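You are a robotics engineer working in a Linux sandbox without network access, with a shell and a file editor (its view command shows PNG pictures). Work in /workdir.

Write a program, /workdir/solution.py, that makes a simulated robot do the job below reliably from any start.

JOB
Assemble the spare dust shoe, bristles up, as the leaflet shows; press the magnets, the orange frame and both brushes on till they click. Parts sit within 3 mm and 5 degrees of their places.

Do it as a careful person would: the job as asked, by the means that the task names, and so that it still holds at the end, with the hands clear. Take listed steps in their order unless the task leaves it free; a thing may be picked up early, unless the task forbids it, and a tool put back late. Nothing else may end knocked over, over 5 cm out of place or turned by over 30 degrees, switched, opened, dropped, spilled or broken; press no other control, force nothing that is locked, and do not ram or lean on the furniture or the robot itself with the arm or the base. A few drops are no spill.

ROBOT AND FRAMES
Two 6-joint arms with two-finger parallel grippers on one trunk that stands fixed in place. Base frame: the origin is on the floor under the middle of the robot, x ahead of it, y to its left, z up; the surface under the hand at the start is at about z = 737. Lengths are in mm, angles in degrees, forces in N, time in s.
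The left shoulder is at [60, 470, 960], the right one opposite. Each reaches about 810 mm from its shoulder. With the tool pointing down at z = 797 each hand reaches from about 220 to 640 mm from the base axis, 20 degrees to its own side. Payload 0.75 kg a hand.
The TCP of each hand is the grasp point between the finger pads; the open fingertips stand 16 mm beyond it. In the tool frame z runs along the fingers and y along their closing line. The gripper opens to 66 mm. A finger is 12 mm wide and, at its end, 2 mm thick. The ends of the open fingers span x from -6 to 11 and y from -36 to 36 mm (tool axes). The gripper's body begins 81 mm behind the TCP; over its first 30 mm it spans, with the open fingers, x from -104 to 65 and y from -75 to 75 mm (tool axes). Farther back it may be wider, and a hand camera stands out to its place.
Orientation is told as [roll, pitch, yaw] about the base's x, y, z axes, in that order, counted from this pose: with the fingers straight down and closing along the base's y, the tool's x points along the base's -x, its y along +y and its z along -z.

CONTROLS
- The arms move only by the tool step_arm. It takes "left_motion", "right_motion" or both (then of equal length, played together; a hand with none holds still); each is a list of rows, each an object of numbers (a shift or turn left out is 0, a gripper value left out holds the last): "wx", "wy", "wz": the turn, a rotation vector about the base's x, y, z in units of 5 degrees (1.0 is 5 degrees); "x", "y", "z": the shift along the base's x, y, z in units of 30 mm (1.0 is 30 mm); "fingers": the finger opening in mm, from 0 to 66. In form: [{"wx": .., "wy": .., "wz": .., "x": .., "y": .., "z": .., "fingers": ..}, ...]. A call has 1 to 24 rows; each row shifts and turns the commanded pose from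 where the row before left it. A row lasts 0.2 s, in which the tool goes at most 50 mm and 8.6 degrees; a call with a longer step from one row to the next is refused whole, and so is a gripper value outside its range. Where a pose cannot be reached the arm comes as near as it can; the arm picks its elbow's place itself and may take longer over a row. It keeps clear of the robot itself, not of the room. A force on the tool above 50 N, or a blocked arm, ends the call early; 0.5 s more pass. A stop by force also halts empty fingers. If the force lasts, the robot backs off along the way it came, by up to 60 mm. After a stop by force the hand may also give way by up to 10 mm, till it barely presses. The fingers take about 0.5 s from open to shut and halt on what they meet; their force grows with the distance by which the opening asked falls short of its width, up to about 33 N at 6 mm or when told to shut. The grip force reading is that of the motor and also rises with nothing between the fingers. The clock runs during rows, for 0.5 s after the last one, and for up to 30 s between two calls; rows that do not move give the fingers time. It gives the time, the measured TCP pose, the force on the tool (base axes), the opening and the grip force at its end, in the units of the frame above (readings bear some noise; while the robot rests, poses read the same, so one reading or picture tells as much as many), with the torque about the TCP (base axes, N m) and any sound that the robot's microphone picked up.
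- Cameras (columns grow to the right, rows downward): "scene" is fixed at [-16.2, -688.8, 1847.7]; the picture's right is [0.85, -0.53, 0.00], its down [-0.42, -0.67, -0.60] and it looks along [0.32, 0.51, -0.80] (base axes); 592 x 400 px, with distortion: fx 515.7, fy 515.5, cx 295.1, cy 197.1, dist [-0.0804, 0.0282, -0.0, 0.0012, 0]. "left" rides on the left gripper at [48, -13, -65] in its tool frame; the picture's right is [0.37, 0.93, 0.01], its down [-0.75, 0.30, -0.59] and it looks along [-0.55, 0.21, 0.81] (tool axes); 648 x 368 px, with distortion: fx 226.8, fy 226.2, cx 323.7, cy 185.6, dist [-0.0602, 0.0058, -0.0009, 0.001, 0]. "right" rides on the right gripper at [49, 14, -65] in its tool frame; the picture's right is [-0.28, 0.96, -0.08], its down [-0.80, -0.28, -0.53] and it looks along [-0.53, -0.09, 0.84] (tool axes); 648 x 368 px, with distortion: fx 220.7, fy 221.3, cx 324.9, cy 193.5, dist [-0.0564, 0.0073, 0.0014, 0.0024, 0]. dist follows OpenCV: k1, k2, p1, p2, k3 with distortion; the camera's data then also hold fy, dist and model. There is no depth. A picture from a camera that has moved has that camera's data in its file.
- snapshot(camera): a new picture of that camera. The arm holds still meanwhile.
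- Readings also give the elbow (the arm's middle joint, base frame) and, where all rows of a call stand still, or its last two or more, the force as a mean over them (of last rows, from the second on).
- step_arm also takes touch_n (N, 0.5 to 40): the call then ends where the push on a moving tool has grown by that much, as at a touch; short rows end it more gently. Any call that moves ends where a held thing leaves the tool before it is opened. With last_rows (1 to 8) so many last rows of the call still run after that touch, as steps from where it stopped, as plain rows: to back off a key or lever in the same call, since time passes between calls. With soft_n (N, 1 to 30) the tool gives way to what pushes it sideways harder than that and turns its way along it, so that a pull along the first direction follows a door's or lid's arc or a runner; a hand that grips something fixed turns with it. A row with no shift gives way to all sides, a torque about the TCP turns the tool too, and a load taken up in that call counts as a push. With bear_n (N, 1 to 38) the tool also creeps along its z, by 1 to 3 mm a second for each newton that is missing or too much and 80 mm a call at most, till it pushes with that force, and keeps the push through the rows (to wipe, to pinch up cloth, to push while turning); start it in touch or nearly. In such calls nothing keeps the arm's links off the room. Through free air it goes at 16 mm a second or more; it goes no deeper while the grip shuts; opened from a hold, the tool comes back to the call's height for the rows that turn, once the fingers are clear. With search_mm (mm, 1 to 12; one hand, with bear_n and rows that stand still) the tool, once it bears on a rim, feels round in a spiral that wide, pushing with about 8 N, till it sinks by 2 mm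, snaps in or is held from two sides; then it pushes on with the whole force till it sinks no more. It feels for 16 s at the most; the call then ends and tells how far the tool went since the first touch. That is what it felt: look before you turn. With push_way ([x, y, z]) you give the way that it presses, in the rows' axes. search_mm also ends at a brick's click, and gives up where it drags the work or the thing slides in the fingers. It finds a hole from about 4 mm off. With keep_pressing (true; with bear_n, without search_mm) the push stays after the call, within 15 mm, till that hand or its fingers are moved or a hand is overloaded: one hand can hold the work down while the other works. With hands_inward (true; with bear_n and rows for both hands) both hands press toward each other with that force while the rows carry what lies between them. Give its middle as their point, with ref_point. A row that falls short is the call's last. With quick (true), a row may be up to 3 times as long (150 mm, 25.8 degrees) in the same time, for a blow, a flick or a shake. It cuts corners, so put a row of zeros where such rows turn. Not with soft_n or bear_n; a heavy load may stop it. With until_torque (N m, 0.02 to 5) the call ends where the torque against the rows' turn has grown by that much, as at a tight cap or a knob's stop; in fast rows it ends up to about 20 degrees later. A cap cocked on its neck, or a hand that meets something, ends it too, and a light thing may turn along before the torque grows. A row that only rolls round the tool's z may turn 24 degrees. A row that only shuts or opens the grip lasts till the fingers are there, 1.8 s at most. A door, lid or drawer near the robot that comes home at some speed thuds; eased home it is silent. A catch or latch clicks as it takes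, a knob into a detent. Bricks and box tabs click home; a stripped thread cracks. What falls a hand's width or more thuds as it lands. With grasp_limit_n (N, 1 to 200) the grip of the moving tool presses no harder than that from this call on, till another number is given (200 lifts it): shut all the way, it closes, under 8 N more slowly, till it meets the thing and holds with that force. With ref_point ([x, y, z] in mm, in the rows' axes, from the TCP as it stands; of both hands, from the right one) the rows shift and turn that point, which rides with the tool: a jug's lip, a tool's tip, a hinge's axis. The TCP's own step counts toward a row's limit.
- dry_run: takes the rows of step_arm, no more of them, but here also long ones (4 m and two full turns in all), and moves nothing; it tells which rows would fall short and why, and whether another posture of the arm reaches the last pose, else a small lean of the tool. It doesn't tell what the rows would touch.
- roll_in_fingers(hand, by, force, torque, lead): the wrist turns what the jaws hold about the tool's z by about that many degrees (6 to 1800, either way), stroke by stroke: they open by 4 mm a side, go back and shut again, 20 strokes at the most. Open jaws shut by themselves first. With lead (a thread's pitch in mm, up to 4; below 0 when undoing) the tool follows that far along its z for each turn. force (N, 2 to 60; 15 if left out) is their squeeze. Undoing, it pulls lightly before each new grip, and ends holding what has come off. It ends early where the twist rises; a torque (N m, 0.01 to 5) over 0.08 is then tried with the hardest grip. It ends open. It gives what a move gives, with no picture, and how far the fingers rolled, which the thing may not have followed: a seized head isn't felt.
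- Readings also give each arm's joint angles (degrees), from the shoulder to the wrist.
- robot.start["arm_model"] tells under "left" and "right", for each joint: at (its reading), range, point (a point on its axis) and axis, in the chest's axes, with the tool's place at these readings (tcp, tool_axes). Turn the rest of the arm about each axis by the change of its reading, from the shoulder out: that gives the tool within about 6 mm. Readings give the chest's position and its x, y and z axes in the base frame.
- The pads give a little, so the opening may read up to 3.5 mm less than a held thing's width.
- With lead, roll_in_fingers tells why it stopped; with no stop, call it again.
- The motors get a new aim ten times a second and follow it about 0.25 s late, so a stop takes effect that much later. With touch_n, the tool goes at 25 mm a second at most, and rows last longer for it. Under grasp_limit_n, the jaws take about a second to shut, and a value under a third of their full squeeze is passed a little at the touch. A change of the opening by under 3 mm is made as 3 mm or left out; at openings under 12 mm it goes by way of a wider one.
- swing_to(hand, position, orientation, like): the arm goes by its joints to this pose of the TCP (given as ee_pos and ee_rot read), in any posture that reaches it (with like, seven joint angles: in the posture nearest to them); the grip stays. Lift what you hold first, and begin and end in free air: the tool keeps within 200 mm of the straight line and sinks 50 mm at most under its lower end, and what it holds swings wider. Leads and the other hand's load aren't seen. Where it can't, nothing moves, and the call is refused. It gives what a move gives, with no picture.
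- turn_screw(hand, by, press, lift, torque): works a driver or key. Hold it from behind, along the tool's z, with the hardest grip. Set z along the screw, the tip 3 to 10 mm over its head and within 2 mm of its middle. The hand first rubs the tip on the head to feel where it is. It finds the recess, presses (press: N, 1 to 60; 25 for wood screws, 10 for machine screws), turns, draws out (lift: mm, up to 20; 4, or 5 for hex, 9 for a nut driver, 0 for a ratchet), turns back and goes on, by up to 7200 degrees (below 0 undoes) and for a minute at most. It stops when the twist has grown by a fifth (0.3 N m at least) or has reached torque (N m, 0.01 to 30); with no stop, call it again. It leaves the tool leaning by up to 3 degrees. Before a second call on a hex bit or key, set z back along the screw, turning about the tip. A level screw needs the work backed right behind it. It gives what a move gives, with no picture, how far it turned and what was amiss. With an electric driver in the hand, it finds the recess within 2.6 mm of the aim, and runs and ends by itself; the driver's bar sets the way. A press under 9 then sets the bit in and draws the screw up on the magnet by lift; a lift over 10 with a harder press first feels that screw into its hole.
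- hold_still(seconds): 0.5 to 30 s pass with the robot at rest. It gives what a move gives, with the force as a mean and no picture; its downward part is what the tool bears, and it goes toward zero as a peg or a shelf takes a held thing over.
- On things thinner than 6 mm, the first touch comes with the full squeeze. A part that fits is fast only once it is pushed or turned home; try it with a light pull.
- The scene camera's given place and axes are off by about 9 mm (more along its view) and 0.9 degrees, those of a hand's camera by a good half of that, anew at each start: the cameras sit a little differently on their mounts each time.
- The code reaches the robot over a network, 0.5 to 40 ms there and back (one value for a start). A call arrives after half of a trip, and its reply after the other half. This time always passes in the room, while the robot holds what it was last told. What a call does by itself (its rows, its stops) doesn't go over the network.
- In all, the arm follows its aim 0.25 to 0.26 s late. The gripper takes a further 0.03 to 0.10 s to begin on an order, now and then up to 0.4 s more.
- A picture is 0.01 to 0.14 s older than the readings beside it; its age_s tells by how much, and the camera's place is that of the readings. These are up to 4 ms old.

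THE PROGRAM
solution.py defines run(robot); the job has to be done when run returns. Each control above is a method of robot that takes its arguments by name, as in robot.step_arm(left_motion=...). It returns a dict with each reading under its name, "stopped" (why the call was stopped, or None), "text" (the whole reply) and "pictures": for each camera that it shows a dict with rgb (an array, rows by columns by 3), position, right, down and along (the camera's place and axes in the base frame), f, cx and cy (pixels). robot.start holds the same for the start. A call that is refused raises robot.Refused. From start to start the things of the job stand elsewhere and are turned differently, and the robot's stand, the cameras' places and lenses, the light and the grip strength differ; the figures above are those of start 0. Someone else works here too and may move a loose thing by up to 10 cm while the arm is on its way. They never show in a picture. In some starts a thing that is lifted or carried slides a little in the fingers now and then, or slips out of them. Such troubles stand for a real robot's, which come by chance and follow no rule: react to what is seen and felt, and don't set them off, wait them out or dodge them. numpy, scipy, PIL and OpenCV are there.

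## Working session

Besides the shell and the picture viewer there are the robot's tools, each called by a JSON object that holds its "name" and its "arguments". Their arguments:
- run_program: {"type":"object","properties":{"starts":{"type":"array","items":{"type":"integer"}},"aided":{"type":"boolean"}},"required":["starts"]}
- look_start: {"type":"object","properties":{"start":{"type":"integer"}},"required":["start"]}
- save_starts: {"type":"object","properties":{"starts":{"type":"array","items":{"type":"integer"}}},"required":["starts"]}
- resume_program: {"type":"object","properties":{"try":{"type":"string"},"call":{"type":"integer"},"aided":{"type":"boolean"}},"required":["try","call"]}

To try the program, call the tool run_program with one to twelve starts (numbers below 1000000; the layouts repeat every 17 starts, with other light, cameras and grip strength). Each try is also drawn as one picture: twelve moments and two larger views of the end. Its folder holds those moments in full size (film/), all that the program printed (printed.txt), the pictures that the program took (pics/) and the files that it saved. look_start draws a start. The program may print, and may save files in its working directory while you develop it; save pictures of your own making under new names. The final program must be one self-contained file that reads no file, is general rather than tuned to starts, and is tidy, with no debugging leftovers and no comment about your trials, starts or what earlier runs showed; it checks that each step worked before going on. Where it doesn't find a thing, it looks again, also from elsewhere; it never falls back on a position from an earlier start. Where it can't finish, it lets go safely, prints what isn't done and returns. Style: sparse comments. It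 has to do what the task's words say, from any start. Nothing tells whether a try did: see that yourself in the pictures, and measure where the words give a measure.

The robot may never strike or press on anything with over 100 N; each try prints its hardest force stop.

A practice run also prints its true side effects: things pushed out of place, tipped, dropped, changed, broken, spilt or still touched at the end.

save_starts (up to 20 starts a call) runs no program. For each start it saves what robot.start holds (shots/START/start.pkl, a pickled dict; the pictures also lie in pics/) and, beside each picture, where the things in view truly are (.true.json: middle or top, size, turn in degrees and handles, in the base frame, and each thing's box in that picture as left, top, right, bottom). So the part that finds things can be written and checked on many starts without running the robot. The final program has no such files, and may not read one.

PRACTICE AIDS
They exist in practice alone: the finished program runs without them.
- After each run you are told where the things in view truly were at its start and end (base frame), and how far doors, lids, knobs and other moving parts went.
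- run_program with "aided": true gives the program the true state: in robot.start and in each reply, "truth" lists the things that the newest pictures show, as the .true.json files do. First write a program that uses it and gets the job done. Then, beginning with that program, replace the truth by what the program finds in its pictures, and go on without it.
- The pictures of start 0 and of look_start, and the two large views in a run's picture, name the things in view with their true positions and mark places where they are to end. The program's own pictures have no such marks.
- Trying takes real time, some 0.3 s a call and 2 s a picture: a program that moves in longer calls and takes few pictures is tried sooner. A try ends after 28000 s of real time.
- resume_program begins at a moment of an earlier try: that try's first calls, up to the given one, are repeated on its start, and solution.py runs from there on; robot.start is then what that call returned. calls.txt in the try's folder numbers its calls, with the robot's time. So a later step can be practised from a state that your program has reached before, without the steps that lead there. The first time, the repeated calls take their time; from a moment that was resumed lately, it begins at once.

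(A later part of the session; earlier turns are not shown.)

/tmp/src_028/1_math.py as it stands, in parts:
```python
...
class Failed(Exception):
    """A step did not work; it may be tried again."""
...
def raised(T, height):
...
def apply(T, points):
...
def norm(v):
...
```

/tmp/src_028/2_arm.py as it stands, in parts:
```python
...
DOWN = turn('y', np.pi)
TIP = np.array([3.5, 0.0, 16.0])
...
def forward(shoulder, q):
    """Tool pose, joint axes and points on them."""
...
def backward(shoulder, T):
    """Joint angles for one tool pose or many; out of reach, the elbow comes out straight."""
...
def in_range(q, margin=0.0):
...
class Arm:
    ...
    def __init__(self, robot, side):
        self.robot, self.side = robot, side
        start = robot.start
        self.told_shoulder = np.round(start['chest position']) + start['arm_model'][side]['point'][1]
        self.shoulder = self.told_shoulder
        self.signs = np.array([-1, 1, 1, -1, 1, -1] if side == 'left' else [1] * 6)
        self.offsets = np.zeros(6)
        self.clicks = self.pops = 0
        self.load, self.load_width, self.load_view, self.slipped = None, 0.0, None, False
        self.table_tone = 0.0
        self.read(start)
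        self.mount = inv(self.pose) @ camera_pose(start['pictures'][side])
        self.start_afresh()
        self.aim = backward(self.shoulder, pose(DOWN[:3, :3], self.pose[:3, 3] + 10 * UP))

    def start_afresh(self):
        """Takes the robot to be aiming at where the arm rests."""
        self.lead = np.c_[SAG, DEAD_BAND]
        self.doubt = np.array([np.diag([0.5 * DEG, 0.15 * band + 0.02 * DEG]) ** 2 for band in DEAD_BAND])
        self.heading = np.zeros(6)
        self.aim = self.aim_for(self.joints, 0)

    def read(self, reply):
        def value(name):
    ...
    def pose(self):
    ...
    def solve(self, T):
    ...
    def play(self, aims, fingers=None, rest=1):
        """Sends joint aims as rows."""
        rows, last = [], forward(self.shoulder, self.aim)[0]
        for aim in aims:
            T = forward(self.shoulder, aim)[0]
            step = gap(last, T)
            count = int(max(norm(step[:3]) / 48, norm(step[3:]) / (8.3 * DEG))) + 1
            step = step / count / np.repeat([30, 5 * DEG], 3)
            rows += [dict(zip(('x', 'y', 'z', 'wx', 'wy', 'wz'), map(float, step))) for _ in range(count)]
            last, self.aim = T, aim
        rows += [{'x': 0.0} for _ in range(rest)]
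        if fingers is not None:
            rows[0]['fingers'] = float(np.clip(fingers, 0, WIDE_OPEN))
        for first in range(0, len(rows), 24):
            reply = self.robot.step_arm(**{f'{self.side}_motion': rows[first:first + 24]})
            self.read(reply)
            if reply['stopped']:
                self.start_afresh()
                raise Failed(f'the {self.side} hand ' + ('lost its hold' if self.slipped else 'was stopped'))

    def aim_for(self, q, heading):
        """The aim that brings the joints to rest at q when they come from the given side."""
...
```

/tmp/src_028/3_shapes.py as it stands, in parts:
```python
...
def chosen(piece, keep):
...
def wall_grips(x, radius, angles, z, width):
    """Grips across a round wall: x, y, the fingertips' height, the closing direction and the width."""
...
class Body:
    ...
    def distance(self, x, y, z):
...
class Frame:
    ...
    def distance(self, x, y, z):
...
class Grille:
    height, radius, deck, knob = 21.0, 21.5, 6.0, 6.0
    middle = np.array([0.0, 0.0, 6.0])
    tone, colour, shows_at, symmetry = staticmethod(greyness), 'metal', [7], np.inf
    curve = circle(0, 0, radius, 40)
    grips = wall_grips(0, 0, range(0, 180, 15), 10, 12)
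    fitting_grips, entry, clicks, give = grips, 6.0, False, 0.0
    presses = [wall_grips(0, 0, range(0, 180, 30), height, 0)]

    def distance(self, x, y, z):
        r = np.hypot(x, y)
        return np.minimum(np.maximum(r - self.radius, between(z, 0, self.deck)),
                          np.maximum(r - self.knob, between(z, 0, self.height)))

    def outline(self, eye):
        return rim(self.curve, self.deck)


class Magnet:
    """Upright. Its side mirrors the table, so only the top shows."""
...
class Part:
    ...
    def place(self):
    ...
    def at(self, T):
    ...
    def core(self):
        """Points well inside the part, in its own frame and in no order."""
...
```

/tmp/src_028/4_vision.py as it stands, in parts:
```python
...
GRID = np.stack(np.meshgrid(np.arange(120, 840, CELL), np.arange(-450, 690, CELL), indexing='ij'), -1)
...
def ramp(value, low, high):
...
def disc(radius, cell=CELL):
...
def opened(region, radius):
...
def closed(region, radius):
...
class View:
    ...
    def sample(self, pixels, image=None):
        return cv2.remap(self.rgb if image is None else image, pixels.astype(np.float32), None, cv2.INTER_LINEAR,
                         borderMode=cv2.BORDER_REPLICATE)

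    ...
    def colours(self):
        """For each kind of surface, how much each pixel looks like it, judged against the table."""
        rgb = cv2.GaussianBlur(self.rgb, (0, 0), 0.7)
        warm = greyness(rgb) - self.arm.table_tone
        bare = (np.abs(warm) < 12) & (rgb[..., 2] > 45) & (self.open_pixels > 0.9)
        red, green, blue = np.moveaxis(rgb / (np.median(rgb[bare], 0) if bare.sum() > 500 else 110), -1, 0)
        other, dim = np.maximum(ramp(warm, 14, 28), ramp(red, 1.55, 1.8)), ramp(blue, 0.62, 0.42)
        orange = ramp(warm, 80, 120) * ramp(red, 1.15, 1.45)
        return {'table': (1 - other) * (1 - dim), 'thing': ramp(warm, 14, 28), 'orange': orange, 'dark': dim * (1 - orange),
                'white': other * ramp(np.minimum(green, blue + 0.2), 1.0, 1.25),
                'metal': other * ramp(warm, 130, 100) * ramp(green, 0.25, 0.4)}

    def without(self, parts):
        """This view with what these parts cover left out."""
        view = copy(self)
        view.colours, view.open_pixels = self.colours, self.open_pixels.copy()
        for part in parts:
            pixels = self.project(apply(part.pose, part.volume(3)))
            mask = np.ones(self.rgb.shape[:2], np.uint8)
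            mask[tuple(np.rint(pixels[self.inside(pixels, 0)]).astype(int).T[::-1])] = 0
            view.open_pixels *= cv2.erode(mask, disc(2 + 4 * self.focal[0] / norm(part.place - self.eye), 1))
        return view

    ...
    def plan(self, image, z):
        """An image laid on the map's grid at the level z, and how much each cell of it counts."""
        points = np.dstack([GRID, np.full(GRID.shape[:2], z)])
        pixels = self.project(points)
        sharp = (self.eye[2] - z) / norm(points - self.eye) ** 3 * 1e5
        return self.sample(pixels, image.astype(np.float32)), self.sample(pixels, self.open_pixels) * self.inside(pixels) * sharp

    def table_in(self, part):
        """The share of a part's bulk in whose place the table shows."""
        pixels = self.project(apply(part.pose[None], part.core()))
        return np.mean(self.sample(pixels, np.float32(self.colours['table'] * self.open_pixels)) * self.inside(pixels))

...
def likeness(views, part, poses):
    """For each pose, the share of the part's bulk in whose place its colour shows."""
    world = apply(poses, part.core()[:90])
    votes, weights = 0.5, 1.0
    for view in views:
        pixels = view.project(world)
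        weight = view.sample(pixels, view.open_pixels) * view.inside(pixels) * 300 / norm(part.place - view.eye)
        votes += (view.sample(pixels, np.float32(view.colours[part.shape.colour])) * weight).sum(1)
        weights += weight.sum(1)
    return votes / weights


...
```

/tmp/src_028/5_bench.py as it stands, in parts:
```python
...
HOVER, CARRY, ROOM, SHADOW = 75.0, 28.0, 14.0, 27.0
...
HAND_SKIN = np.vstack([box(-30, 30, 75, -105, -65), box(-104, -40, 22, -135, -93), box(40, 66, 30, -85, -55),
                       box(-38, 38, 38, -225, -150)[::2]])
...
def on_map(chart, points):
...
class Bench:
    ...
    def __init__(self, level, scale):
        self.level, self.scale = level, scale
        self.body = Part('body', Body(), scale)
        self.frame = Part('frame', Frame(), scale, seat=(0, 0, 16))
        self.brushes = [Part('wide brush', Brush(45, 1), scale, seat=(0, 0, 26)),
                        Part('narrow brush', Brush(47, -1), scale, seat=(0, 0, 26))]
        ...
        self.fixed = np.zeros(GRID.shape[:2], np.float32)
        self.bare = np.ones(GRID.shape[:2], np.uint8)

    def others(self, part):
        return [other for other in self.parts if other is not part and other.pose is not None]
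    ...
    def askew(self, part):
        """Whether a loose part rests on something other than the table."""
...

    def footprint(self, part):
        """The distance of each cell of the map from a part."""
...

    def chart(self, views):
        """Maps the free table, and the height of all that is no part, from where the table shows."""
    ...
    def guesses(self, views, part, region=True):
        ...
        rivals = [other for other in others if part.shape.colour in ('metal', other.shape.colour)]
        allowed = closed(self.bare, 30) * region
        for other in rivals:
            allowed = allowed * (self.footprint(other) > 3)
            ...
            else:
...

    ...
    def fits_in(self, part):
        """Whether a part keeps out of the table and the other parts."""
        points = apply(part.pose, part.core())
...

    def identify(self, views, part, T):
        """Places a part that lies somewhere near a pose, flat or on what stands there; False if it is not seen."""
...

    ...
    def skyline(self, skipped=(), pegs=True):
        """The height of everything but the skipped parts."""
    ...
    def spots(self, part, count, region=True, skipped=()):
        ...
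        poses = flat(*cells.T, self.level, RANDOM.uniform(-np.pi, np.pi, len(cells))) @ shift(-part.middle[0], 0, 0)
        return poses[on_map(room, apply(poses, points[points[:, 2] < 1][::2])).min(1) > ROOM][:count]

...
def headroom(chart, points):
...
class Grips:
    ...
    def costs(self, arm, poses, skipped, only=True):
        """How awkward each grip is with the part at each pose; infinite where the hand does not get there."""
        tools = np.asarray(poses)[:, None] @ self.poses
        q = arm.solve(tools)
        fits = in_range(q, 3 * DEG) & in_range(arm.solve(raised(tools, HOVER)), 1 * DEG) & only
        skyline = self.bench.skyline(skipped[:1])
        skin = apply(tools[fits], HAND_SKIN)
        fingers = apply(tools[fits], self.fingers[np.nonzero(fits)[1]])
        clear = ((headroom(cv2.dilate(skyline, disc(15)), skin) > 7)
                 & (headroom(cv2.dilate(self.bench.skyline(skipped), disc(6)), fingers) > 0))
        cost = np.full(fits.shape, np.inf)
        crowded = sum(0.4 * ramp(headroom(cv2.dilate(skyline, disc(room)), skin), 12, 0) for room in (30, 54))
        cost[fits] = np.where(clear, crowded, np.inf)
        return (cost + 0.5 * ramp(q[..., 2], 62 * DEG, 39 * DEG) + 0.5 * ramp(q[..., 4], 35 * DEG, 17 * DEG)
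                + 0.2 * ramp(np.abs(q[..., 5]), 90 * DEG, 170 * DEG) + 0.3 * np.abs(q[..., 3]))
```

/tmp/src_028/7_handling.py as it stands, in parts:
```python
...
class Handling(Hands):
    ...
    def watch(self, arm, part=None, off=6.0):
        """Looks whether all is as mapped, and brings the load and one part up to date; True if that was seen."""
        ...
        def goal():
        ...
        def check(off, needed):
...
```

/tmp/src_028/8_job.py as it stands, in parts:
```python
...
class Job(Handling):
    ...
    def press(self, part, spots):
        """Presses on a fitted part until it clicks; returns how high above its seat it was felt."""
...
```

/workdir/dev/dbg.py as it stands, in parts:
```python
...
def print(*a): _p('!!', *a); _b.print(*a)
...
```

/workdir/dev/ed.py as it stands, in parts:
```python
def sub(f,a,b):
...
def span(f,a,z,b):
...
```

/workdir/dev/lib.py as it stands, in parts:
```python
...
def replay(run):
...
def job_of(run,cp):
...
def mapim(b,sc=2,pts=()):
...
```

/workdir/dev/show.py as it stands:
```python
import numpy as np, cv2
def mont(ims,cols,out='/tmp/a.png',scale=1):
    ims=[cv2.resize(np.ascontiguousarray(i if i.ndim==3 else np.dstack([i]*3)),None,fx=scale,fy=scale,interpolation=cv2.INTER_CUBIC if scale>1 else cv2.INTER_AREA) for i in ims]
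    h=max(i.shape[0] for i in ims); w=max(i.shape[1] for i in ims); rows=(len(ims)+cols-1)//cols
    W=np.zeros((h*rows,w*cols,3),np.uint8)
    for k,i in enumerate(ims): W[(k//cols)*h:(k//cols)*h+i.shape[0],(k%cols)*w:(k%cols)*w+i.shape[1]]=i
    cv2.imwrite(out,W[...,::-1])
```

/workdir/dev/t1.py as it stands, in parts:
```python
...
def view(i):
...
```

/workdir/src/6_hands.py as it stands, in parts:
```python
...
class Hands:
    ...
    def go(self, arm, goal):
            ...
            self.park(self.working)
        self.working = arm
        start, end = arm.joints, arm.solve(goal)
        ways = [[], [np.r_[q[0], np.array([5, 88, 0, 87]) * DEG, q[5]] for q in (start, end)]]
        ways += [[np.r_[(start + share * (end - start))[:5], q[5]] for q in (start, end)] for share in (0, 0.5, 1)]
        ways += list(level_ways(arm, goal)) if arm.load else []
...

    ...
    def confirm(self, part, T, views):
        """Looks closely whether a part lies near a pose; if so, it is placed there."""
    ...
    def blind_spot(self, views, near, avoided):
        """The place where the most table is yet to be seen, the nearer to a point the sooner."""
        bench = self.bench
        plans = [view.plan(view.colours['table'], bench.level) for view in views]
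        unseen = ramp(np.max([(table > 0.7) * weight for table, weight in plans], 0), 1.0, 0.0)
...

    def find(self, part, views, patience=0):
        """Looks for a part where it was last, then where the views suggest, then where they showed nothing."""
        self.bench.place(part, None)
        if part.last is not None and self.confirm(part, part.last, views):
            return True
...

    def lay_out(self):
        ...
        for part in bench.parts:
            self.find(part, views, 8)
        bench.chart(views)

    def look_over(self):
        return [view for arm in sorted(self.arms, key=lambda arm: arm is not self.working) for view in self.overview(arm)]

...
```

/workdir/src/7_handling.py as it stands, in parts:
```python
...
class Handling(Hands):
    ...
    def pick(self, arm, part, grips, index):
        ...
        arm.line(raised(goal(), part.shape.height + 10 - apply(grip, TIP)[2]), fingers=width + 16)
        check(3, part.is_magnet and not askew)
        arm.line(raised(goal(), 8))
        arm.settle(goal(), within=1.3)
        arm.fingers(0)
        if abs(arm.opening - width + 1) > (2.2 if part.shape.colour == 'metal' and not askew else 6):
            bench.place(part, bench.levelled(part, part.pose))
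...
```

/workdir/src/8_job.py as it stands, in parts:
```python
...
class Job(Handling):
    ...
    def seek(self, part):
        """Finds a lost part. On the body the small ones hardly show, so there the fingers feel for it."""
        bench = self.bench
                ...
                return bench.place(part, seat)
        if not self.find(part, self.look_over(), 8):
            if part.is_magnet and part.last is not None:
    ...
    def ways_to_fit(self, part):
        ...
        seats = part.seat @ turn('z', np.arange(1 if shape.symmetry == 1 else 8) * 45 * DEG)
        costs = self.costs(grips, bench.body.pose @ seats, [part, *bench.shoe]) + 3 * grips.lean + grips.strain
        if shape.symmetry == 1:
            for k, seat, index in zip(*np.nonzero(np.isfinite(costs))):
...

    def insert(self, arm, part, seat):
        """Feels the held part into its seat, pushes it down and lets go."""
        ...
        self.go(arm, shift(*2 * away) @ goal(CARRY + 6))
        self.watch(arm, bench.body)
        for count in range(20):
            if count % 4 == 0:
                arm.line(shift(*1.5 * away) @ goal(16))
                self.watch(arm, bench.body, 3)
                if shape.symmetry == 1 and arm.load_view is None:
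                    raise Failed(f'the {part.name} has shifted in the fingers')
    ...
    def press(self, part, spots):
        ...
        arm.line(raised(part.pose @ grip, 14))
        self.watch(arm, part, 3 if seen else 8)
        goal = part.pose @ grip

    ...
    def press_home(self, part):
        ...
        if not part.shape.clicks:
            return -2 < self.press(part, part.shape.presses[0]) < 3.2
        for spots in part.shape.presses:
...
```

```bash
cd /workdir && dev/brief.sh 028 2>&1 | cut -c1-700 | head -120
```

```text
== /workdir/runs/028_start16
Traceback (most recent call last):
  File "<stdin>", line 3, in <module>
FileNotFoundError: [Errno 2] No such file or directory: '/workdir/runs/028_start16/out.txt'
== /workdir/runs/028_start34

[first magnet 79 level 735.7 scale 0.985] body:R[484,-40]/12 put <stopped in row 11 (right hand): the held thing left the tool;> !! Trying again: the right hand lost its hold. 
[recover 96] body:L[389,50]/0 put narrow:R[471,-238]/0 (h#40) put first:R[518,-187]/9 put first:R[441,-111]/34 put first:R[435,-189]/0 put first:L[321,6]/0 ins. <snap>@8 
[second magnet 258] second:R[682,-233]/27 put second:R[450,-99]/34 put second:R[477,-195]/9 put second:L[390,18]/0 ins. <snap>@8 
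[collar 343] collar:L[279,141]/0 ins.@8 press@8 h-0.6 
[grille 386] grille:R[318,-288]/24 ins.@8 press@8 h0.0 
[frame 430] frame:R[359,-132]/36 ins <stopped in row 24 (right hand): the held thing left the tool;> !! Trying again: the right hand lost its hold. 
[recover 447] frame:L[460,116]/24 put <stopped in row 13 (left hand): the held thing left the tool;> !! Trying again: the left hand lost its hold. 
[recover 488] frame:L[385,85]/0 put frame:L[369,-108]/24 ins.. <snap>@8 
[wide brush 565] wide:L[368,265]/0 ins.@8 press@24 <snap>@30 h-17.0 
[narrow brush 614] narrow:R[415,-6]/12 ins <stopped in row 4 (right hand): the held thing left the tool;> !! Trying again: the right hand lost its hold. 
[recover 632] narrow:L[422,-1]/0 ins.@8 press@8 <snap>@17 h-16.0 !! The dust shoe is assembled. cpu 99
== /workdir/runs/028_start35

[first magnet 79 level 733.4 scale 0.970] narrow:L[496,343]/0 put body:L[449,79]/0 put first:R[394,-59]/34 put first:L[456,48]/0 ins..... <snap>@8 
[second magnet 178] second:R[441,-78]/0 put second:L[414,-42]/44 #41 !! Trying again: something stands on the free table. 
[recover 202] second:L[415,-42]/44 put second:L[411,69]/0 ins. <snap>@8 
[collar 270] collar:L[361,232]/0 ins.@8 press@8 h0.9 
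[grille 307] grille:R[421,-124]/12 put grille:L[402,15]/0 ins.@8 press@8 h0.8 
[frame 366] frame:L[323,57]/0 ins..@8 press (t#78) (t#78)@17 <snap>@24 h0.8 
[wide brush 410] wide:R[324,-128]/0 (h#81) put wide:L[384,27]/0 ins.@8 press@17 <snap>@24 h-15.5 
[narrow brush 479] narrow:L[495,210]/0 ins.@8 press (t#96)@17 <snap>@24 h-12.9 !! The dust shoe is assembled. cpu 75
== /workdir/runs/028_start37

[first magnet 76 level 740.0 scale 0.976] collar:L[483,391]/0 put body:L[557,83]/12 put first:L[353,-4]/0 put first:L[387,501]/34 put first:L[411,450]/0 ins.. <snap>@8 
[second magnet 180] narrow:R[538,-88]/0 put second:R[621,-100]/39 put second:R[510,-81]/9 put second:L[405,-24]/12 ins. <snap>@8 
[collar 271] collar:L[444,270]/0 ins..@8 press@8 h-0.6 
[grille 311] grille:R[447,-110]/24 put grille:L[489,21]/12 ins.@8 press@8 h-0.2 
[frame 376] frame:L[407,100]/0 ins (t#74).@8 press@17 <snap>@24 h-0.4 
[wide brush 417] wide:L[541,256]/0 ins.@8 press (t#82) (t#82)@17 <snap>@24 h-15.6 
[narrow brush 467] narrow:R[393,-45]/0 put narrow:L[399,-9]/0 (t#89) ins.@8 press@17 <snap>@24 h-15.4 !! The dust shoe is assembled. cpu 83
== /workdir/runs/028_start39

[first magnet 76 level 737.3 scale 0.927] body:L[572,63]/12 put first:R[350,-131]/44 put first:L[345,24]/0 ins...... <snap>@8 
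[second magnet 155] second:R[488,-189]/44 put second:L[384,18]/0 ins. <snap>@8 
[collar 207] collar:L[564,344]/0 ins.@8 press@8 h0.6 
[grille 244] grille:L[430,-14]/12 ins....@8 press h-inf !! Trying again: the grille is not home. 
[recover 290] no(#61grille) no(#62grille) grille:L[411,556]/24 (t#65) !! Trying again: the fingers missed the grille. 
[recover 338] grille:L[415,546]/0 (t#73) (t#74) !! Trying again: the fingers missed the grille. 
[recover 375] grille:L[418,543]/0 (t#83) !! Trying again: the fingers missed the grille. 
[recover 411] grille:L[410,550]/12 (t#91) (t#92) !! Trying again: the fingers missed the grille. 
[recover 448] grille:L[410,552]/12 (t#100) (t#101) !! Trying again: the fingers missed the grille. 
[recover 486] no(#108grille) no(#109grille) no(#110grille) no(#110grille) no(#117grille) no(#118grille) no(#119grille) search search search search search search search search !! Trying again: the grille is not to be found. 
[recover 570] no(#134grille) no(#135grille) no(#136grille) no(#143grille) no(#144grille) no(#145grille) search search search search search search search search !! Trying again: the grille is not to be found. 
[recover 656] grille:L[412,541]/0 (t#161) (t#162) !! Trying again: the fingers missed the grille. 
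[recover 694] grille:L[427,542]/0 (t#170) (t#171) !! Trying again: the fingers missed the grille. !! Stopped: the fingers missed the grille. Not fitted: frame, wide brush, narrow brush, grille. cpu 102
== /workdir/runs/028_start4
Traceback (most recent call last):
  File "<stdin>", line 3, in <module>
FileNotFoundError: [Errno 2] No such file or directory: '/workdir/runs/028_start4/out.txt'
== /workdir/runs/028_start41

[first magnet 79 level 730.0 scale 0.986] body:L[494,70]/12 put first:R[291,-100]/18 put first:L[438,-42]/44 put first:L[450,117]/0 ins. <snap>@8 
[second magnet 168] second:L[263,-5]/36 put second:L[375,222]/34 put second:L[375,234]/0 ins. <snap>@8 
[collar 231] collar:R[350,-146]/24 put collar:L[435,63]/0 ins.@8 press@8 h0.5 
[grille 297] grille:L[331,259]/0 ins.@8 press@8 h0.1 
[frame 334] frame:L[346,30]/0 ins <stopped in row 7 (left hand): the held thing left the tool;> !! Trying again: the left hand lost its hold. 
[recover 350] frame:L[377,76]/0 ins. <snap>@8 
[wide brush 404] wide:R[492,-159]/0 put wide:L[369,48]/0 ins.@8 press@24 <snap>@30 h-17.6 
[narrow brush 478] narrow:L[455,273]/0 ins.@8 press@17 <snap>@24 h-15.2 !! The dust shoe is assembled. cpu 80
== /workdir/runs/028_start42

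[first magnet 77 level 742.0 scale 0.982] wide:L[394,310]/0 put body:L[479,-9]/12 put first:R[390,-190]/44 put first:L[447,93]/0 ins. <snap>@8 
[second magnet 164] second:R[448,-140]/0 put second:R[447,-84]/44 put second:L[435,72]/0 ins. <snap>@8 
[collar 234] collar:L[316,249]/0 ins.@8 press@8 h0.9 
[grille 272] grille:R[365,-243]/0 put grille:L[387,-48]/12 ins.@8 press@8 h0.6 
[frame 332] frame:L[357,78]/0 ins. <snap>@8 
[wide brush 361] wide:L[594,270]/0 ins.@8 press@17 <snap>@24 h-15.8 
[narrow brush 408] narrow:R[462,-224]/0 put narrow:L[402,-3]/0 ins.@8 press (t#84)@17 <snap>@24 h-14.8 !! The dust shoe is assembled. cpu 72
== /workdir/runs/028_start43

[first magnet 77 level 748.0 scale 0.961] wide:L[457,296]/0 put body:L[474,82]/0 put first:R[440,-188]/0 #30 !! Trying again: the narrow brush has moved. 
[recover 125] no(#37narrow) first:R[440,-188]/0 put first:R[390,-129]/34 put first:L[417,48]/0 ins. <snap>@8 
[second magnet 217] second:R[391,-171]/0 put second:R[363,-126]/34 put second:L[426,105]/0 ins. <snap>@8 
[collar 278] collar:L[320,299]/0 ins.@8 press@8 h1.0 
[grille 318] grille:R[340,-164]/0 put grille:L[360,6]/0 ins.@8 press@8 h0.9 
[frame 374] frame:L[340,135]/0 ins. <snap>@8 
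[wide brush 400] wide:L[381,408]/0 ins.@8 press@8 <snap>@17 h-12.2 
[narrow brush 448] narrow:R[486,-138]/0 put narrow:L[372,-30]/0 ins.. <snap>@8 !! The dust shoe is assembled. cpu 88
== /workdir/runs/028_start44
Traceback (most recent call last):
  File "<stdin>", line 3, in <module>
FileNotFoundError: [Errno 2] No such file or directory: '/workdir/runs/028_start44/out.txt'
== /workdir/runs/028_start45

[first magnet 75 level 729.8 scale 0.976] wide:L[524,324]/0 put body:L[547,59]/12 put first:L[420,-47]/34 put first:L[381,237]/0 #34 !! Trying again: something stands on the free table. 
[recover 147] body:L[525,234]/0 put first:L[378,238]/0 ins. <snap>@8 
[second magnet 226] second:R[440,-111]/9 put second:L[456,-33]/44 put second:L[477,165]/0 ins. <snap>@8 
[collar 295] collar:L[366,325]/0 (t#63) (h#64) ins.@8 press@8 h0.9 
[grille 335] grille:R[375,-184]/0 put grille:L[393,-48]/12 ins..@8 press@8 h1.2 
[frame 399] frame:L[394,75]/0 ins..@8 <snap> 
[wide brush 427] wide:L[423,405]/0 ins.@8 press@17 <snap>@24 h-14.2 
[narrow brush 473] narrow:R[566,-112]/12 put narrow:L[426,15]/0 ins.@8 press@17 <snap>@24 h-16.6 !! The dust shoe is assembled. cpu 80
== /workdir/runs/028_start47

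[first magnet 77 level 745.5 scale 0.983] body:L[533,25]/12 (t#23) <left hand out of reach, approached as far as the arm can:> !! Trying again: the fingers missed the body. 
[recover 94] body:L[523,37]/24 put first:R[578,-116]/18 put first:L[441,-24]/44 !! Trying again: the left hand met something. 
[recover 174] first:R[442,-27]/9 put first:L[387,-108]/44 put first:L[492,123]/0 ins. <snap>@8 
[second magnet 274] second:L[435,-88]/39 put second:L[456,420]/0 (t#63) !! Trying again: the second magnet is not where it was. 
[recover 297] second:L[455,407]/0 ins. <snap>@8 
[collar 349] collar:L[358,215]/0 ins.@8 press@8 h1.0 
[grille 392] grille:R[516,-248]/0 put grille:L[366,-9]/0 ins.@8 press@8 h0.6 
[frame 458] frame:L[356,72]/0 ins.@8 press (t#96) (t#96) (t#97) (t#97)@40 h8.2 press (t#98) (t#98) (t#99) (t#99)@40 h5.0 press (t#100) (t#100) #100 !! Trying again: the frame has moved. 
[recover 533] press@24 <snap>@30 h0.4 
[wide brush 574] wide:L[501,204]/0 ins.@8 press (t#115) (t#115) (t#115) (t#116) (t#116) (t#116) h-inf !! Trying again: the wide brush is not home. 
[recover 628] no(#124wide) no(#124wide) wide:L[405,269]/0 (h#134) put wide:L[408,156]/0 ins....@8 press (t#141) (t#141) (t#141) #141 !! Trying again: the wide brush has moved. 
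[recover 736] press h-inf !! Trying again: the wide brush is not home. 
[recover 765] wide:L[425,257]/0 (h#159) put #160 !! Trying again: something stands on the free table. put (h#162) !! Trying again: the left hand met something. put <left hand out of reach, approached as far as the arm can:> 
[recover 825] no(#171frame) wide:R[440,-1]/0 #174 !! Trying again: something stands on the free table. 
[recover 862] wide:R[441,-0]/0 !! Trying again: the fingers missed the wide brush. 
[recover 898] no(#189wide) no(#189wide) no(#189wide) no(#196wide) no(#196wide) !! Trying again: no free way for the left hand. 
[recover 945] no(#203wide) no(#203wide) no(#210wide) no(#210wide) search search no(#212wide) search search search no(#215wide) search search search !! Trying again: the wide brush is not to be found. 
[recover 1021] no(#225wide) no(#225wide) no(#232wide) no(#232wide) search search search search search search search search !! Trying again: the wide brush is not to be found. !! Stopped: the wide brush is not to be found. Not fitted: wide brush, narrow brush. cpu 176
```

```bash
cd /workdir && cat runs/029_start47/printed.txt | cut -c1-400; cat runs/030_start47/printed.txt | cut -c1-400; grep -h "out of reach" runs/028_start47/out.txt; grep -n "track #2[23]\|settle" runs/028_start47/out.txt | head; ls runs/029_start47
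```

```text
['time: 212.8', "left joints allow a turn about the tool's z of: [310.0, -30.0]"]
still [499.2, 50.6, 853.6] [-3.6, 16.2, 101.2] [4.8, -2.7, -4.1] ['time: 213.8']
swing 0 [497.6, 52.0, 846.5] [-3.2, 15.5, 101.2] [0.7, -1.5, 2.8] ['time: 214.5']
swing 0 [497.6, 52.1, 846.1] [-3.2, 15.5, 101.2] [0.6, -1.5, 3.4] ['time: 215.2']
swing 20 [493.9, 55.0, 849.7] [-2.1, 14.2, 101.4] [-3.8, 4.9, -2.4] ['time: 216.0']
swing 0 [497.3, 52.3, 846.4] [-3.1, 15.4, 101.4] [2.1, -1.5, 2.4] ['time: 216.8']
step [492.1, 56.6, 853.1] [-1.7, 13.6, 101.4] [0.5, -0.7, -4.5] ['time: 217.7']
step [496.7, 53.0, 845.8] [-3.1, 15.4, 101.6] [2.3, -1.0, 3.2] ['time: 218.6']
start [500.3, 50.3, 782.9] [-2.4, 14.0, 100.7] [41.5, 56.1, 0.0, 53.6, 7.9, 57.9, 139.0] ['time: 210.4', "left hand out of reach, approached as far as the arm can: row 1 (row 1: the arm can't take that pose from this posture; short by 0.0 mm and 3.0 degrees)"]
dry None None None ['every row is in reach']
step [500.3, 50.3, 782.9] [-2.4, 14.0, 100.7] [41.5, 56.1, 0.0, 53.6, 7.9, 57.9, 139.0] ['time: 211.4']
step [497.2, 52.6, 782.8] [-3.3, 15.4, 101.0] [41.5, 53.9, 0.0, 58.4, 8.3, 53.7, 138.8] ['time: 212.3']
step [491.2, 58.1, 792.7] [-2.0, 13.5, 100.7] [41.5, 52.6, 0.0, 58.5, 7.9, 57.2, 138.8] ['time: 213.2']
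step [488.9, 60.5, 818.5] [-1.5, 12.9, 100.8] [41.5, 50.3, 0.0, 57.6, 7.6, 61.0, 139.3] ['time: 214.1']
step [490.7, 58.9, 847.6] [-1.5, 12.9, 100.8] [41.4, 48.7, 0.0, 54.9, 7.3, 65.3, 139.9] ['time: 215.0']
   TEXT t=210 left hand out of reach, approached as far as the arm can: row 1 (row 1: the arm can't take that pose from this posture; short by 0
   TEXT t=1380 left hand out of reach, approached as far as the arm can: row 1 (row 1: the arm can't take that pose from this posture; short by 0
11:   track #22 body  [-0.45  0.24 -0.02] share 1.00 n 141 
12:   track #23 body  LOST share 0.04 n 4 
13:   settle x4 [ 3.56 -0.9  11.13 -0.47 -0.28  0.05]
24:   settle x4 [ 2.09  0.51  1.23  0.14 -0.1   0.13]
32:   settle x1 [ 0.17  0.62  0.09 -0.    0.26  0.1 ]
46:   settle x3 [-0.95 -0.4  -0.26 -0.22  0.42 -0.2 ]
52:   settle x4 [ 5.5   1.54  0.32 -0.03 -0.21  0.21]
58:   settle x4 [ 0.51 -4.17 -0.07 -0.2  -0.28 -0.21]
63:   settle x2 [ 0.07  0.09 -0.54  0.43 -0.08  0.15]
71:   settle x2 [ 0.92  0.14  0.17  0.21 -0.14  0.17]
calls.txt
film
film.png
printed.txt
solution.py
```

```bash
cd /workdir && python3 - <<'P'
import glob,re
# second look in picks, settle errors in picks, and presses with no sighting
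sec=[];st=[];blind=[]
for f in sorted(glob.glob('runs/02[3-8]*/out.txt')):
    L=open(f).read().split('\n'); blocks=[]
    for l in L:
        if l and not l.startswith(' '): blocks.append([l])
        elif blocks: blocks[-1].append(l)
    for i,b in enumerate(blocks):
        nxt=blocks[i+1][0] if i+1<len(blocks) else ''
        tr=[l for l in b if l.startswith('   track')]
        if b[0].startswith('PICK'):
            if len(tr)>1 and 'LOST' in tr[-1]: print('P2',f[5:16],b[0][:28],tr[-1][-22:],'|',nxt[:50])
            for l in b:
                if l.startswith('   settle'):
                    v=[float(x) for x in re.findall(r'-?\d+\.\d*',l)]
                    if abs(v[2])>2.5: print('SET',f[5:16],b[0][:28],v[:3],'|',nxt[:50])
        if b[0].startswith('PRESS') and tr and all('LOST' in l for l in tr): print('BLIND',f[5:16],b[0],[l[-17:] for l in tr],b[-1],'|',nxt[:50])
        if b[0].startswith('INSERT') and tr and all('LOST' in l for l in tr): print('INSBLIND',f[5:16],b[0],[l[-17:] for l in tr],'|',nxt[:50])
P
```

```text
SET 025_start13 PICK first magnet left at [5 [-0.39, 0.11, -2.74] | INSERT first magnet call 131
P2 025_start15 PICK second magnet left at [ cond magnet Magne LOST | INSERT second magnet call 211
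P2 025_start15 PICK second magnet left at [ cond magnet Magne LOST | PUT second magnet [456. 276.] 97
SET 025_start8/ PICK second magnet left at [ [3.38, -1.72, 3.77] | INSERT second magnet call 248
P2 026_start10 PICK first magnet left at [4 g LOST share 0.76 n 0  | !! Trying again: the first magnet is not where it 
P2 026_start10 PICK first magnet left at [4 e LOST share 0.00 n 0  | !! Trying again: the first magnet is not where it 
P2 026_start10 PICK second magnet left at [ g LOST share 0.66 n 0  | !! Trying again: the second magnet is not where it
SET 026_start16 PICK body left at [493. 132. [2.46, -1.89, 2.91] | PUT body [447. 249.] 115
P2 026_start16 PICK wide brush left at [479  LOST share 0.37 n 11  | !! Trying again: the fingers missed the wide brush
P2 026_start2/ PICK wide brush left at [425  LOST share 0.62 n 16  | PUT wide brush [540. 240.] 178
P2 026_start3/ PICK second magnet right at  g LOST share 0.00 n 0  | !! Trying again: the second magnet is not where it
P2 027_start12 PICK collar left at [439. 37  LOST share 0.47 n 28  | INSERT collar call 263
P2 027_start12 PICK wide brush left at [507  LOST share 0.49 n 51  | INSERT wide brush call 389
P2 027_start4/ PICK second magnet left at [ g LOST share 0.00 n 0  | !! Trying again: the second magnet is not where it
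P2 027_start4/ PICK narrow brush left at [4  LOST share 0.36 n 33  | INSERT narrow brush call 462
INSBLIND 027_start6/ INSERT first magnet call 142 [' share 0.09 n 14 ', ' share 0.15 n 20 ', ' share 0.09 n 12 ', ' share 0.08 n 11 ', 'T share 0.03 n 4 ', 'T share 0.04 n 5 '] | !! Trying again: the first magnet does not go in.
SET 028_start37 PICK second magnet left at [ [2.45, -1.4, 2.73] | INSERT second magnet call 256
P2 028_start37 PICK narrow brush left at [3  LOST share 0.45 n 17  | INSERT narrow brush call 500
P2 028_start39 PICK grille left at [411. 55  LOST share 0.46 n 16  | !! Trying again: the fingers missed the grille.
P2 028_start39 PICK grille left at [415. 54   LOST share 0.00 n 0  | !! Trying again: the fingers missed the grille.
P2 028_start39 PICK grille left at [418. 54   LOST share 0.29 n 9  | !! Trying again: the fingers missed the grille.
P2 028_start39 PICK grille left at [410. 55   LOST share 0.00 n 0  | !! Trying again: the fingers missed the grille.
P2 028_start39 PICK grille left at [410. 55   LOST share 0.00 n 0  | !! Trying again: the fingers missed the grille.
P2 028_start39 PICK grille left at [412. 54   LOST share 0.00 n 0  | !! Trying again: the fingers missed the grille.
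P2 028_start39 PICK grille left at [427. 54  LOST share 0.53 n 17  | !! Trying again: the fingers missed the grille.
P2 028_start45 PICK collar left at [366. 32  LOST share 0.51 n 30  | INSERT collar call 308
P2 028_start47 PICK body left at [533.  25.   LOST share 0.04 n 4  | !! Trying again: the fingers missed the body.
SET 028_start47 PICK body left at [533.  25. [3.56, -0.9, 11.13] | !! Trying again: the fingers missed the body.
BLIND 028_start47 PRESS frame 44 call 487 [' share 0.42 n 79 ', 'T share 0.14 n 4 ', ' share 0.27 n 63 ', 'T share 0.00 n 0 ']    HEIGHT 8.2 | PRESS frame 38 call 508
BLIND 028_start47 PRESS frame 38 call 508 [' share 0.30 n 54 ', ' share 0.31 n 20 ', ' share 0.26 n 55 ', ' share 0.42 n 22 ']    HEIGHT 5.0 | PRESS frame 50 call 528
BLIND 028_start47 PRESS frame 50 call 528 ['T share 0.02 n 3 ', 'T share 0.05 n 4 ']    SURPRISE #100 the frame has moved | !! Trying again: the frame has moved.
BLIND 028_start47 PRESS wide brush -7 call 604 [' share 0.48 n 61 ', ' share 0.37 n 26 ', ' share 0.33 n 39 ', ' share 0.48 n 77 ', ' share 0.25 n 13 ', ' share 0.22 n 26 ']    HEIGHT -inf | !! Trying again: the wide brush is not home.
BLIND 028_start47 PRESS wide brush -7 call 731 [' share 0.08 n 12 ', 'T share 0.15 n 6 ', ' share 0.17 n 20 ']    SURPRISE #141 the wide brush has moved | !! Trying again: the wide brush has moved.
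```

```bash
cd /workdir && sed -n '/CHECKPOINT grille/,/recover 338/p' runs/028_start39/out.txt | cut -c1-150; cd dev; rm -f /tmp/a.png; python3 see.py 028_start39 3 4 260 51:grille 54:grille 61:@$(python3 - <<'P'
from lib import *
v=replay('028_start39')[54]; p=v.parts['grille'].place; print('%d,%d'%(p[0],p[1]))
P
) 2>&1 | tail -3
```

```text
CHECKPOINT grille 244 
PICK grille left at [430. -14.] grip [ 1. -0. 10.] lean 12 call 244
   track #48 grille  [  0.28  -0.5  -13.76] share 1.00 n 40 
   track #49 grille  [-0.36  0.25 -0.09] share 1.00 n 38 
   settle x1 [-0.13  0.85  0.11 -0.    0.22  0.34]
   width 11.1 closed 10.8 lifted 10.8
INSERT grille call 254
   track #50 body  [0.34 0.62 0.6 ] share 0.93 n 62 
   track #51 body  [-0.06  0.04 -0.14] share 0.87 n 69 
   settle x1 [ 0.45  0.08 -0.33 -0.25  0.03 -0.14]
   peck [ 2.94  0.47 -1.28  0.04 -0.46 -0.1 ] F 12
   peck [ 1.31  0.42 -2.42  0.   -0.52  0.09] F 9
   peck [ 0.42  0.13 -3.28  0.12 -0.2  -0.06] F 8
   peck [ 0.16  1.71 -3.4   0.12 -0.29  0.03] F 9
   bear 8 [  0.41  -0.99 -10.15   0.03  -0.37  -0.53] F 12 open 10.8
PRESS grille 0.0 call 274
   track #52 body  [ 0.65  1.01 -0.77] share 0.91 n 116 
   track #53 body  [-0.29  0.16  0.05] share 0.90 n 80 
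   settle x2 [-0.14 -0.1  -0.02  0.07 -0.08  0.08]
   HEIGHT -inf
!! Trying again: the grille is not home.
CHECKPOINT recover 290 
CONFIRM #60 body [462. 432.] True Body [452.5 431.9 752.2] dz 0.0 tilt 0.0
CONFIRM #61 grille [418. 435.] False Grille
CONFIRM #62 grille [690. 528.] False Grille
CONFIRM #63 grille [423. 559.] True Grille [410.7 556.4 787.9] dz 46.0 tilt 34.4
PICK grille left at [411. 556.] grip [-1.  0. 11.] lean 24 call 322
   track #64 grille  [-4.21 -2.62 12.9 ] share 0.57 n 23 
   track #65 grille  LOST share 0.46 n 16 
   settle x4 [-0.57 -0.68  0.15  0.04  0.27  0.16]
   width 11.1 closed 10.8 lifted 23.0
!! Trying again: the fingers missed the grille.
CHECKPOINT recover 338 
    if n and n[0][0]=='@': ps=[Part('x',N(),1,shift(*map(float,n[0][1:].split(',')),v.level+6))]
                                              ~~~~~^^^^^^^^^^^^^^^^^^^^^^^^^^^^^^^^^^^^^^^^^^^
ValueError: could not convert string to float: ''Traceback (most recent call last):
  File "<stdin>", line 2, in <module>
KeyError: 'grille'
```

View /tmp/a.png

```text
The path /tmp/a.png does not exist. Please provide a valid path.
```

```bash
cd /workdir/dev; rm -f /tmp/a.png; python3 see.py 028_start39 2 4 260 49:-grille 52:-grille 53:-grille 61:@418,435 2>&1 | tail -3
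```

```text
(no output)
```

View /tmp/a.png

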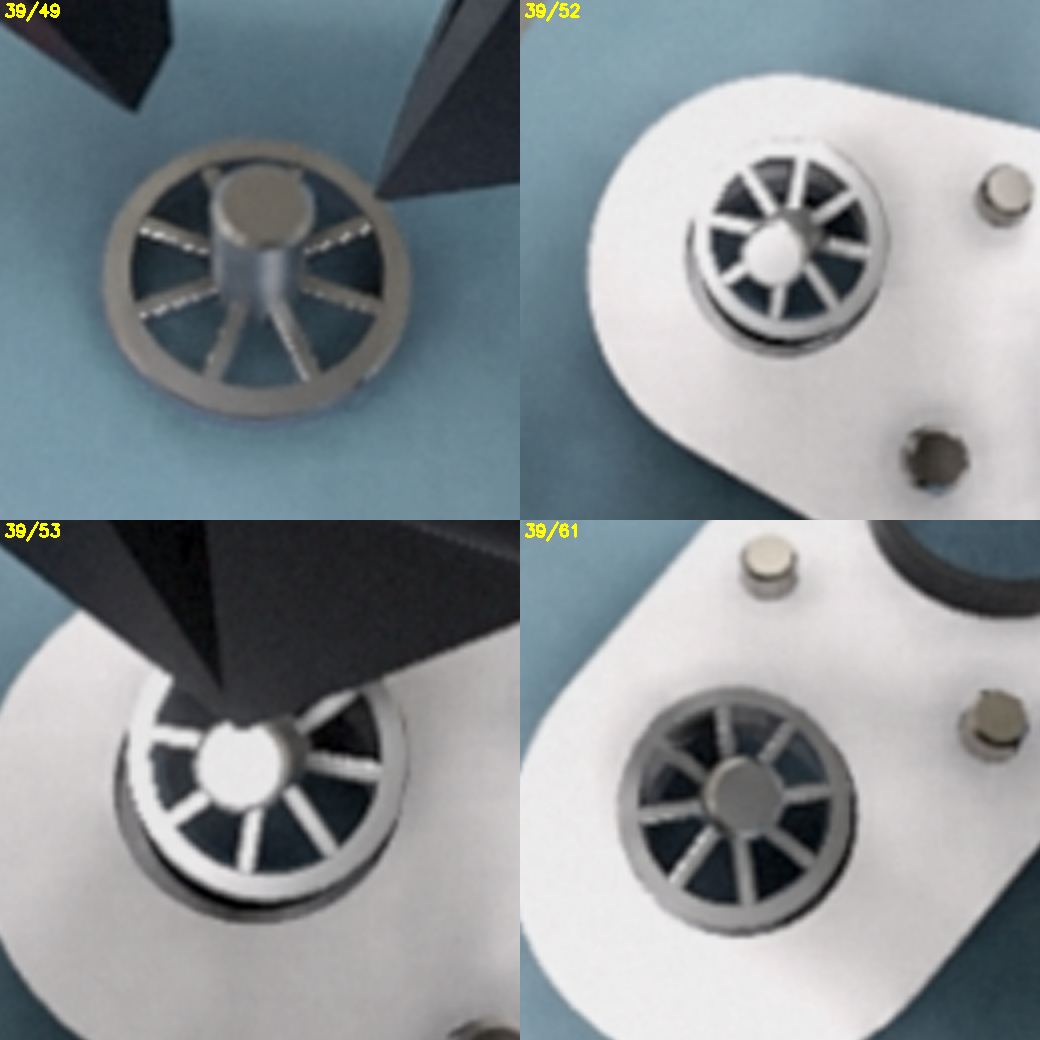

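```bash
cd /workdir/dev && python3 - <<'P'
from ed import *
# aim resync
sub('2_arm.py','''        self.start_afresh()
        self.aim = backward(self.shoulder, pose(DOWN[:3, :3], self.pose[:3, 3] + 10 * UP))
''','''        self.start_afresh()
''')
sub('2_arm.py','''        self.aim = self.aim_for(self.joints, 0)

''','''        self.aim, self.adrift = self.aim_for(self.joints, 0), True

    def take_aim(self):
        """Sets the robot's aim outright, as rows only shift it."""
        T = forward(self.told_shoulder, self.aim)[0]
        angles = Rotation.from_matrix(T[:3, :3] @ DOWN[:3, :3].T).as_euler('xyz', degrees=True)
        with suppress(self.robot.Refused):
            self.read(self.robot.swing_to(hand=self.side, position=T[:3, 3].tolist(), orientation=angles.tolist(),
                                          like=np.insert(self.aim * self.signs / DEG, 2, 0).tolist()))
            self.adrift = False

''')
sub('2_arm.py','''            if reply['stopped']:
''','''            if reply['stopped'] or 'out of reach' in reply['text']:
''')
sub('6_hands.py','''        self.working = arm
        start, end''','''        self.working = arm
        if arm.adrift:
            arm.take_aim()
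        start, end''')
# memory
span('5_bench.py','''        tools = np.asarray(poses)[:, None] @ self.poses''',None,'''        skyline = self.bench.skyline(skipped[:1])
        tight, *roomy = (cv2.dilate(skyline, disc(room)) for room in (15, 30, 54))
        beside = cv2.dilate(self.bench.skyline(skipped), disc(6))
        costs = np.full((len(poses), len(self.poses)), np.inf)
        pairs = np.argwhere(np.broadcast_to(only, costs.shape))
        for batch in np.array_split(pairs, len(pairs) // 3000 + 1):
            tools = np.asarray(poses)[batch[:, 0]] @ self.poses[batch[:, 1]]
            q = arm.solve(tools)
            fits = in_range(q, 3 * DEG) & in_range(arm.solve(raised(tools, HOVER)), 1 * DEG)
            batch, tools, q = chosen((batch, tools, q), fits)
            skin, fingers = apply(tools, HAND_SKIN), apply(tools, self.fingers[batch[:, 1]])
            cost = (sum(0.4 * ramp(headroom(chart, skin), 12, 0) for chart in roomy)
                    + 0.5 * ramp(q[:, 2], 62 * DEG, 39 * DEG) + 0.5 * ramp(q[:, 4], 35 * DEG, 17 * DEG)
                    + 0.2 * ramp(np.abs(q[:, 5]), 90 * DEG, 170 * DEG) + 0.3 * np.abs(q[:, 3]))
            clear = (headroom(tight, skin) > 7) & (headroom(beside, fingers) > 0)
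            costs[tuple(batch[clear].T)] = cost[clear]
        return costs


''')
span('4_vision.py',"""        return {'table': (1 - other)""","    def without",'''        marks = {'table': (1 - other) * (1 - dim), 'thing': ramp(warm, 14, 28),
                 'orange': orange, 'dark': dim * (1 - orange),
                 'white': other * ramp(np.minimum(green, blue + 0.2), 1.0, 1.25),
                 'metal': other * ramp(warm, 130, 100) * ramp(green, 0.25, 0.4)}
        return {name: np.float16(mark) for name, mark in marks.items()}

''')
sub('4_vision.py','''        return cv2.remap(self.rgb if image is None else image, pixels.astype(np.float32), None, cv2.INTER_LINEAR,
                         borderMode=cv2.BORDER_REPLICATE)''','''        image = np.asarray(self.rgb if image is None else image, np.float32)
        return cv2.remap(image, pixels.astype(np.float32), None, cv2.INTER_LINEAR, borderMode=cv2.BORDER_REPLICATE)''')
sub('4_vision.py','self.sample(pixels, image.astype(np.float32)), ','self.sample(pixels, image), ')
sub('4_vision.py',"np.float32(self.colours['table'] * self.open_pixels))","self.colours['table'] * self.open_pixels)")
sub('4_vision.py',"np.float32(view.colours[part.shape.colour]))","view.colours[part.shape.colour])")
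sub('5_bench.py','''        return poses[on_map(room, apply(poses, points[points[:, 2] < 1][::2])).min(1) > ROOM][:count]''',
'''        for point in points[points[:, 2] < 1][::2]:
            poses = poses[on_map(room, apply(poses, point)) > ROOM]
        return poses[:count]''')
# pick
sub('7_handling.py',"check(3, part.is_magnet and not askew)","check(3, not askew and part.shape.colour != 'dark')")
sub('7_handling.py','''        arm.fingers(0)
        if abs(''','''        if gap(goal(), arm.pose, TIP)[2] < 5:
            arm.fingers(0)
        if abs(''')
# shoe must be seen
sub('8_job.py','''        self.watch(arm, bench.body)
        for count''','''        seen = self.watch(arm, bench.body)
        for count''')
sub('8_job.py','''                self.watch(arm, bench.body, 3)
''','''                seen = self.watch_shoe(arm, seen)
''')
sub('8_job.py','''        self.watch(arm, part, 3 if seen else 8)
''','''        self.watch_shoe(arm, seen)
''')
sub('8_job.py','''    def insert(self''','''    def watch_shoe(self, arm, seen):
        """A second look at the shoe, which must show in this one if it did not before."""
        if not self.watch(arm, self.bench.body, 3 if seen else 8) and not seen:
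            self.bench.place(self.bench.body, None)
            raise Failed('the shoe is not where it was')
        return True

    def insert(self''')
# grille
sub('3_shapes.py',"    presses = [wall_grips(0, 0, range(0, 180, 30), height, 0)]\n","    presses = [wall_grips(0, 0, range(0, 180, 30), deck, 36)]\n")
sub('8_job.py',"self.press(part, part.shape.presses[0]) < 3.2","self.press(part, part.shape.presses[0]) < 2.8")
sub('8_job.py','''        costs = self.costs(grips, bench.body.pose @ seats, [part, *bench.shoe]) + 3 * grips.lean + grips.strain
''','''        leaning = grips.lean * (3 if isinstance(shape, (Frame, Collar)) else 9)
        costs = self.costs(grips, bench.body.pose @ seats, [part, *bench.shoe]) + leaning + grips.strain
''')
span('8_job.py','''        """Finds a lost part. On''','''        if not self.find(part, self.look_over''','''        bench = self.bench
''')
sub('6_hands.py','''        if part.last is not None and self.confirm(part, part.last, views):''','''        if part.last is not None and (self.confirm(part, part.last, views) or self.bench.presume_on_seat(part)):''')
sub('5_bench.py','''    def footprint(self''','''    def presume_on_seat(self, part):
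        """Metal hardly shows on the body: a part lost over its seat is placed there, for the fingers to feel."""
        if part.shape.colour != 'metal' or self.body.pose is None or not self.askew(part.at(part.last)):
            return False
        seat = self.body.pose @ part.seat
        if norm((part.last - seat)[:2, 3]) < 14:
            part.shape = Magnet() if part.is_magnet else part.shape
            self.place(part, seat)
        return part.pose is not None

    def footprint(self''')
# foreign things
sub('5_bench.py','''        self.bare = np.ones(GRID.shape[:2], np.uint8)
''','''        self.bare = np.ones(GRID.shape[:2], np.uint8)
        self.foreign = np.zeros(GRID.shape[:2], bool)
''')
sub('5_bench.py',"allowed = closed(self.bare, 30) * region\n","allowed = closed(self.bare, 30) * region * ~self.foreign\n")
span('5_bench.py','''        """Whether a part keeps out of the table''','    def identify','''        """Whether a part keeps out of the table, the other parts and the things that are not of the kit."""
        points = apply(part.pose, part.core())
        gaps = [other.distance(points) for other in self.others(None) if other.name != part.name]
        buried = np.min([points[:, 2] - self.level, *gaps], 0) < -2
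        return buried.mean() < 0.02 and on_map(self.foreign, points).mean() < 0.6

''')
sub('6_hands.py','''            self.find(part, views, 8)
        bench.chart(views)
''','''            self.find(part, views, 8)
        bench.chart(views)
        if bench.others(None) == bench.parts:
            bench.foreign = opened(bench.fixed > 0, 12) > 0
''')
P
grep -n "def fingers" -A2 ../src/2_arm.py; python3 - <<'P'
from lib import *
import time,resource
job=job_of('028_start39','290'); b=job.bench
f=opened(b.fixed>0,12)>0
m=mapim(b,2); m2=cv2.resize(np.ascontiguousarray(np.dstack([f*255]*3).astype(np.uint8)[::-1,::-1]),None,fx=2,fy=2,interpolation=0)
cv2.imwrite('/tmp/a.png',np.vstack([m,m2])[...,::-1]); print(on_map(f,np.array([[411,556.],[423,559]])))
P
```

```text
207:    def fingers(self, opening):
208-        self.play([], opening, rest=3)
[False  True]
```

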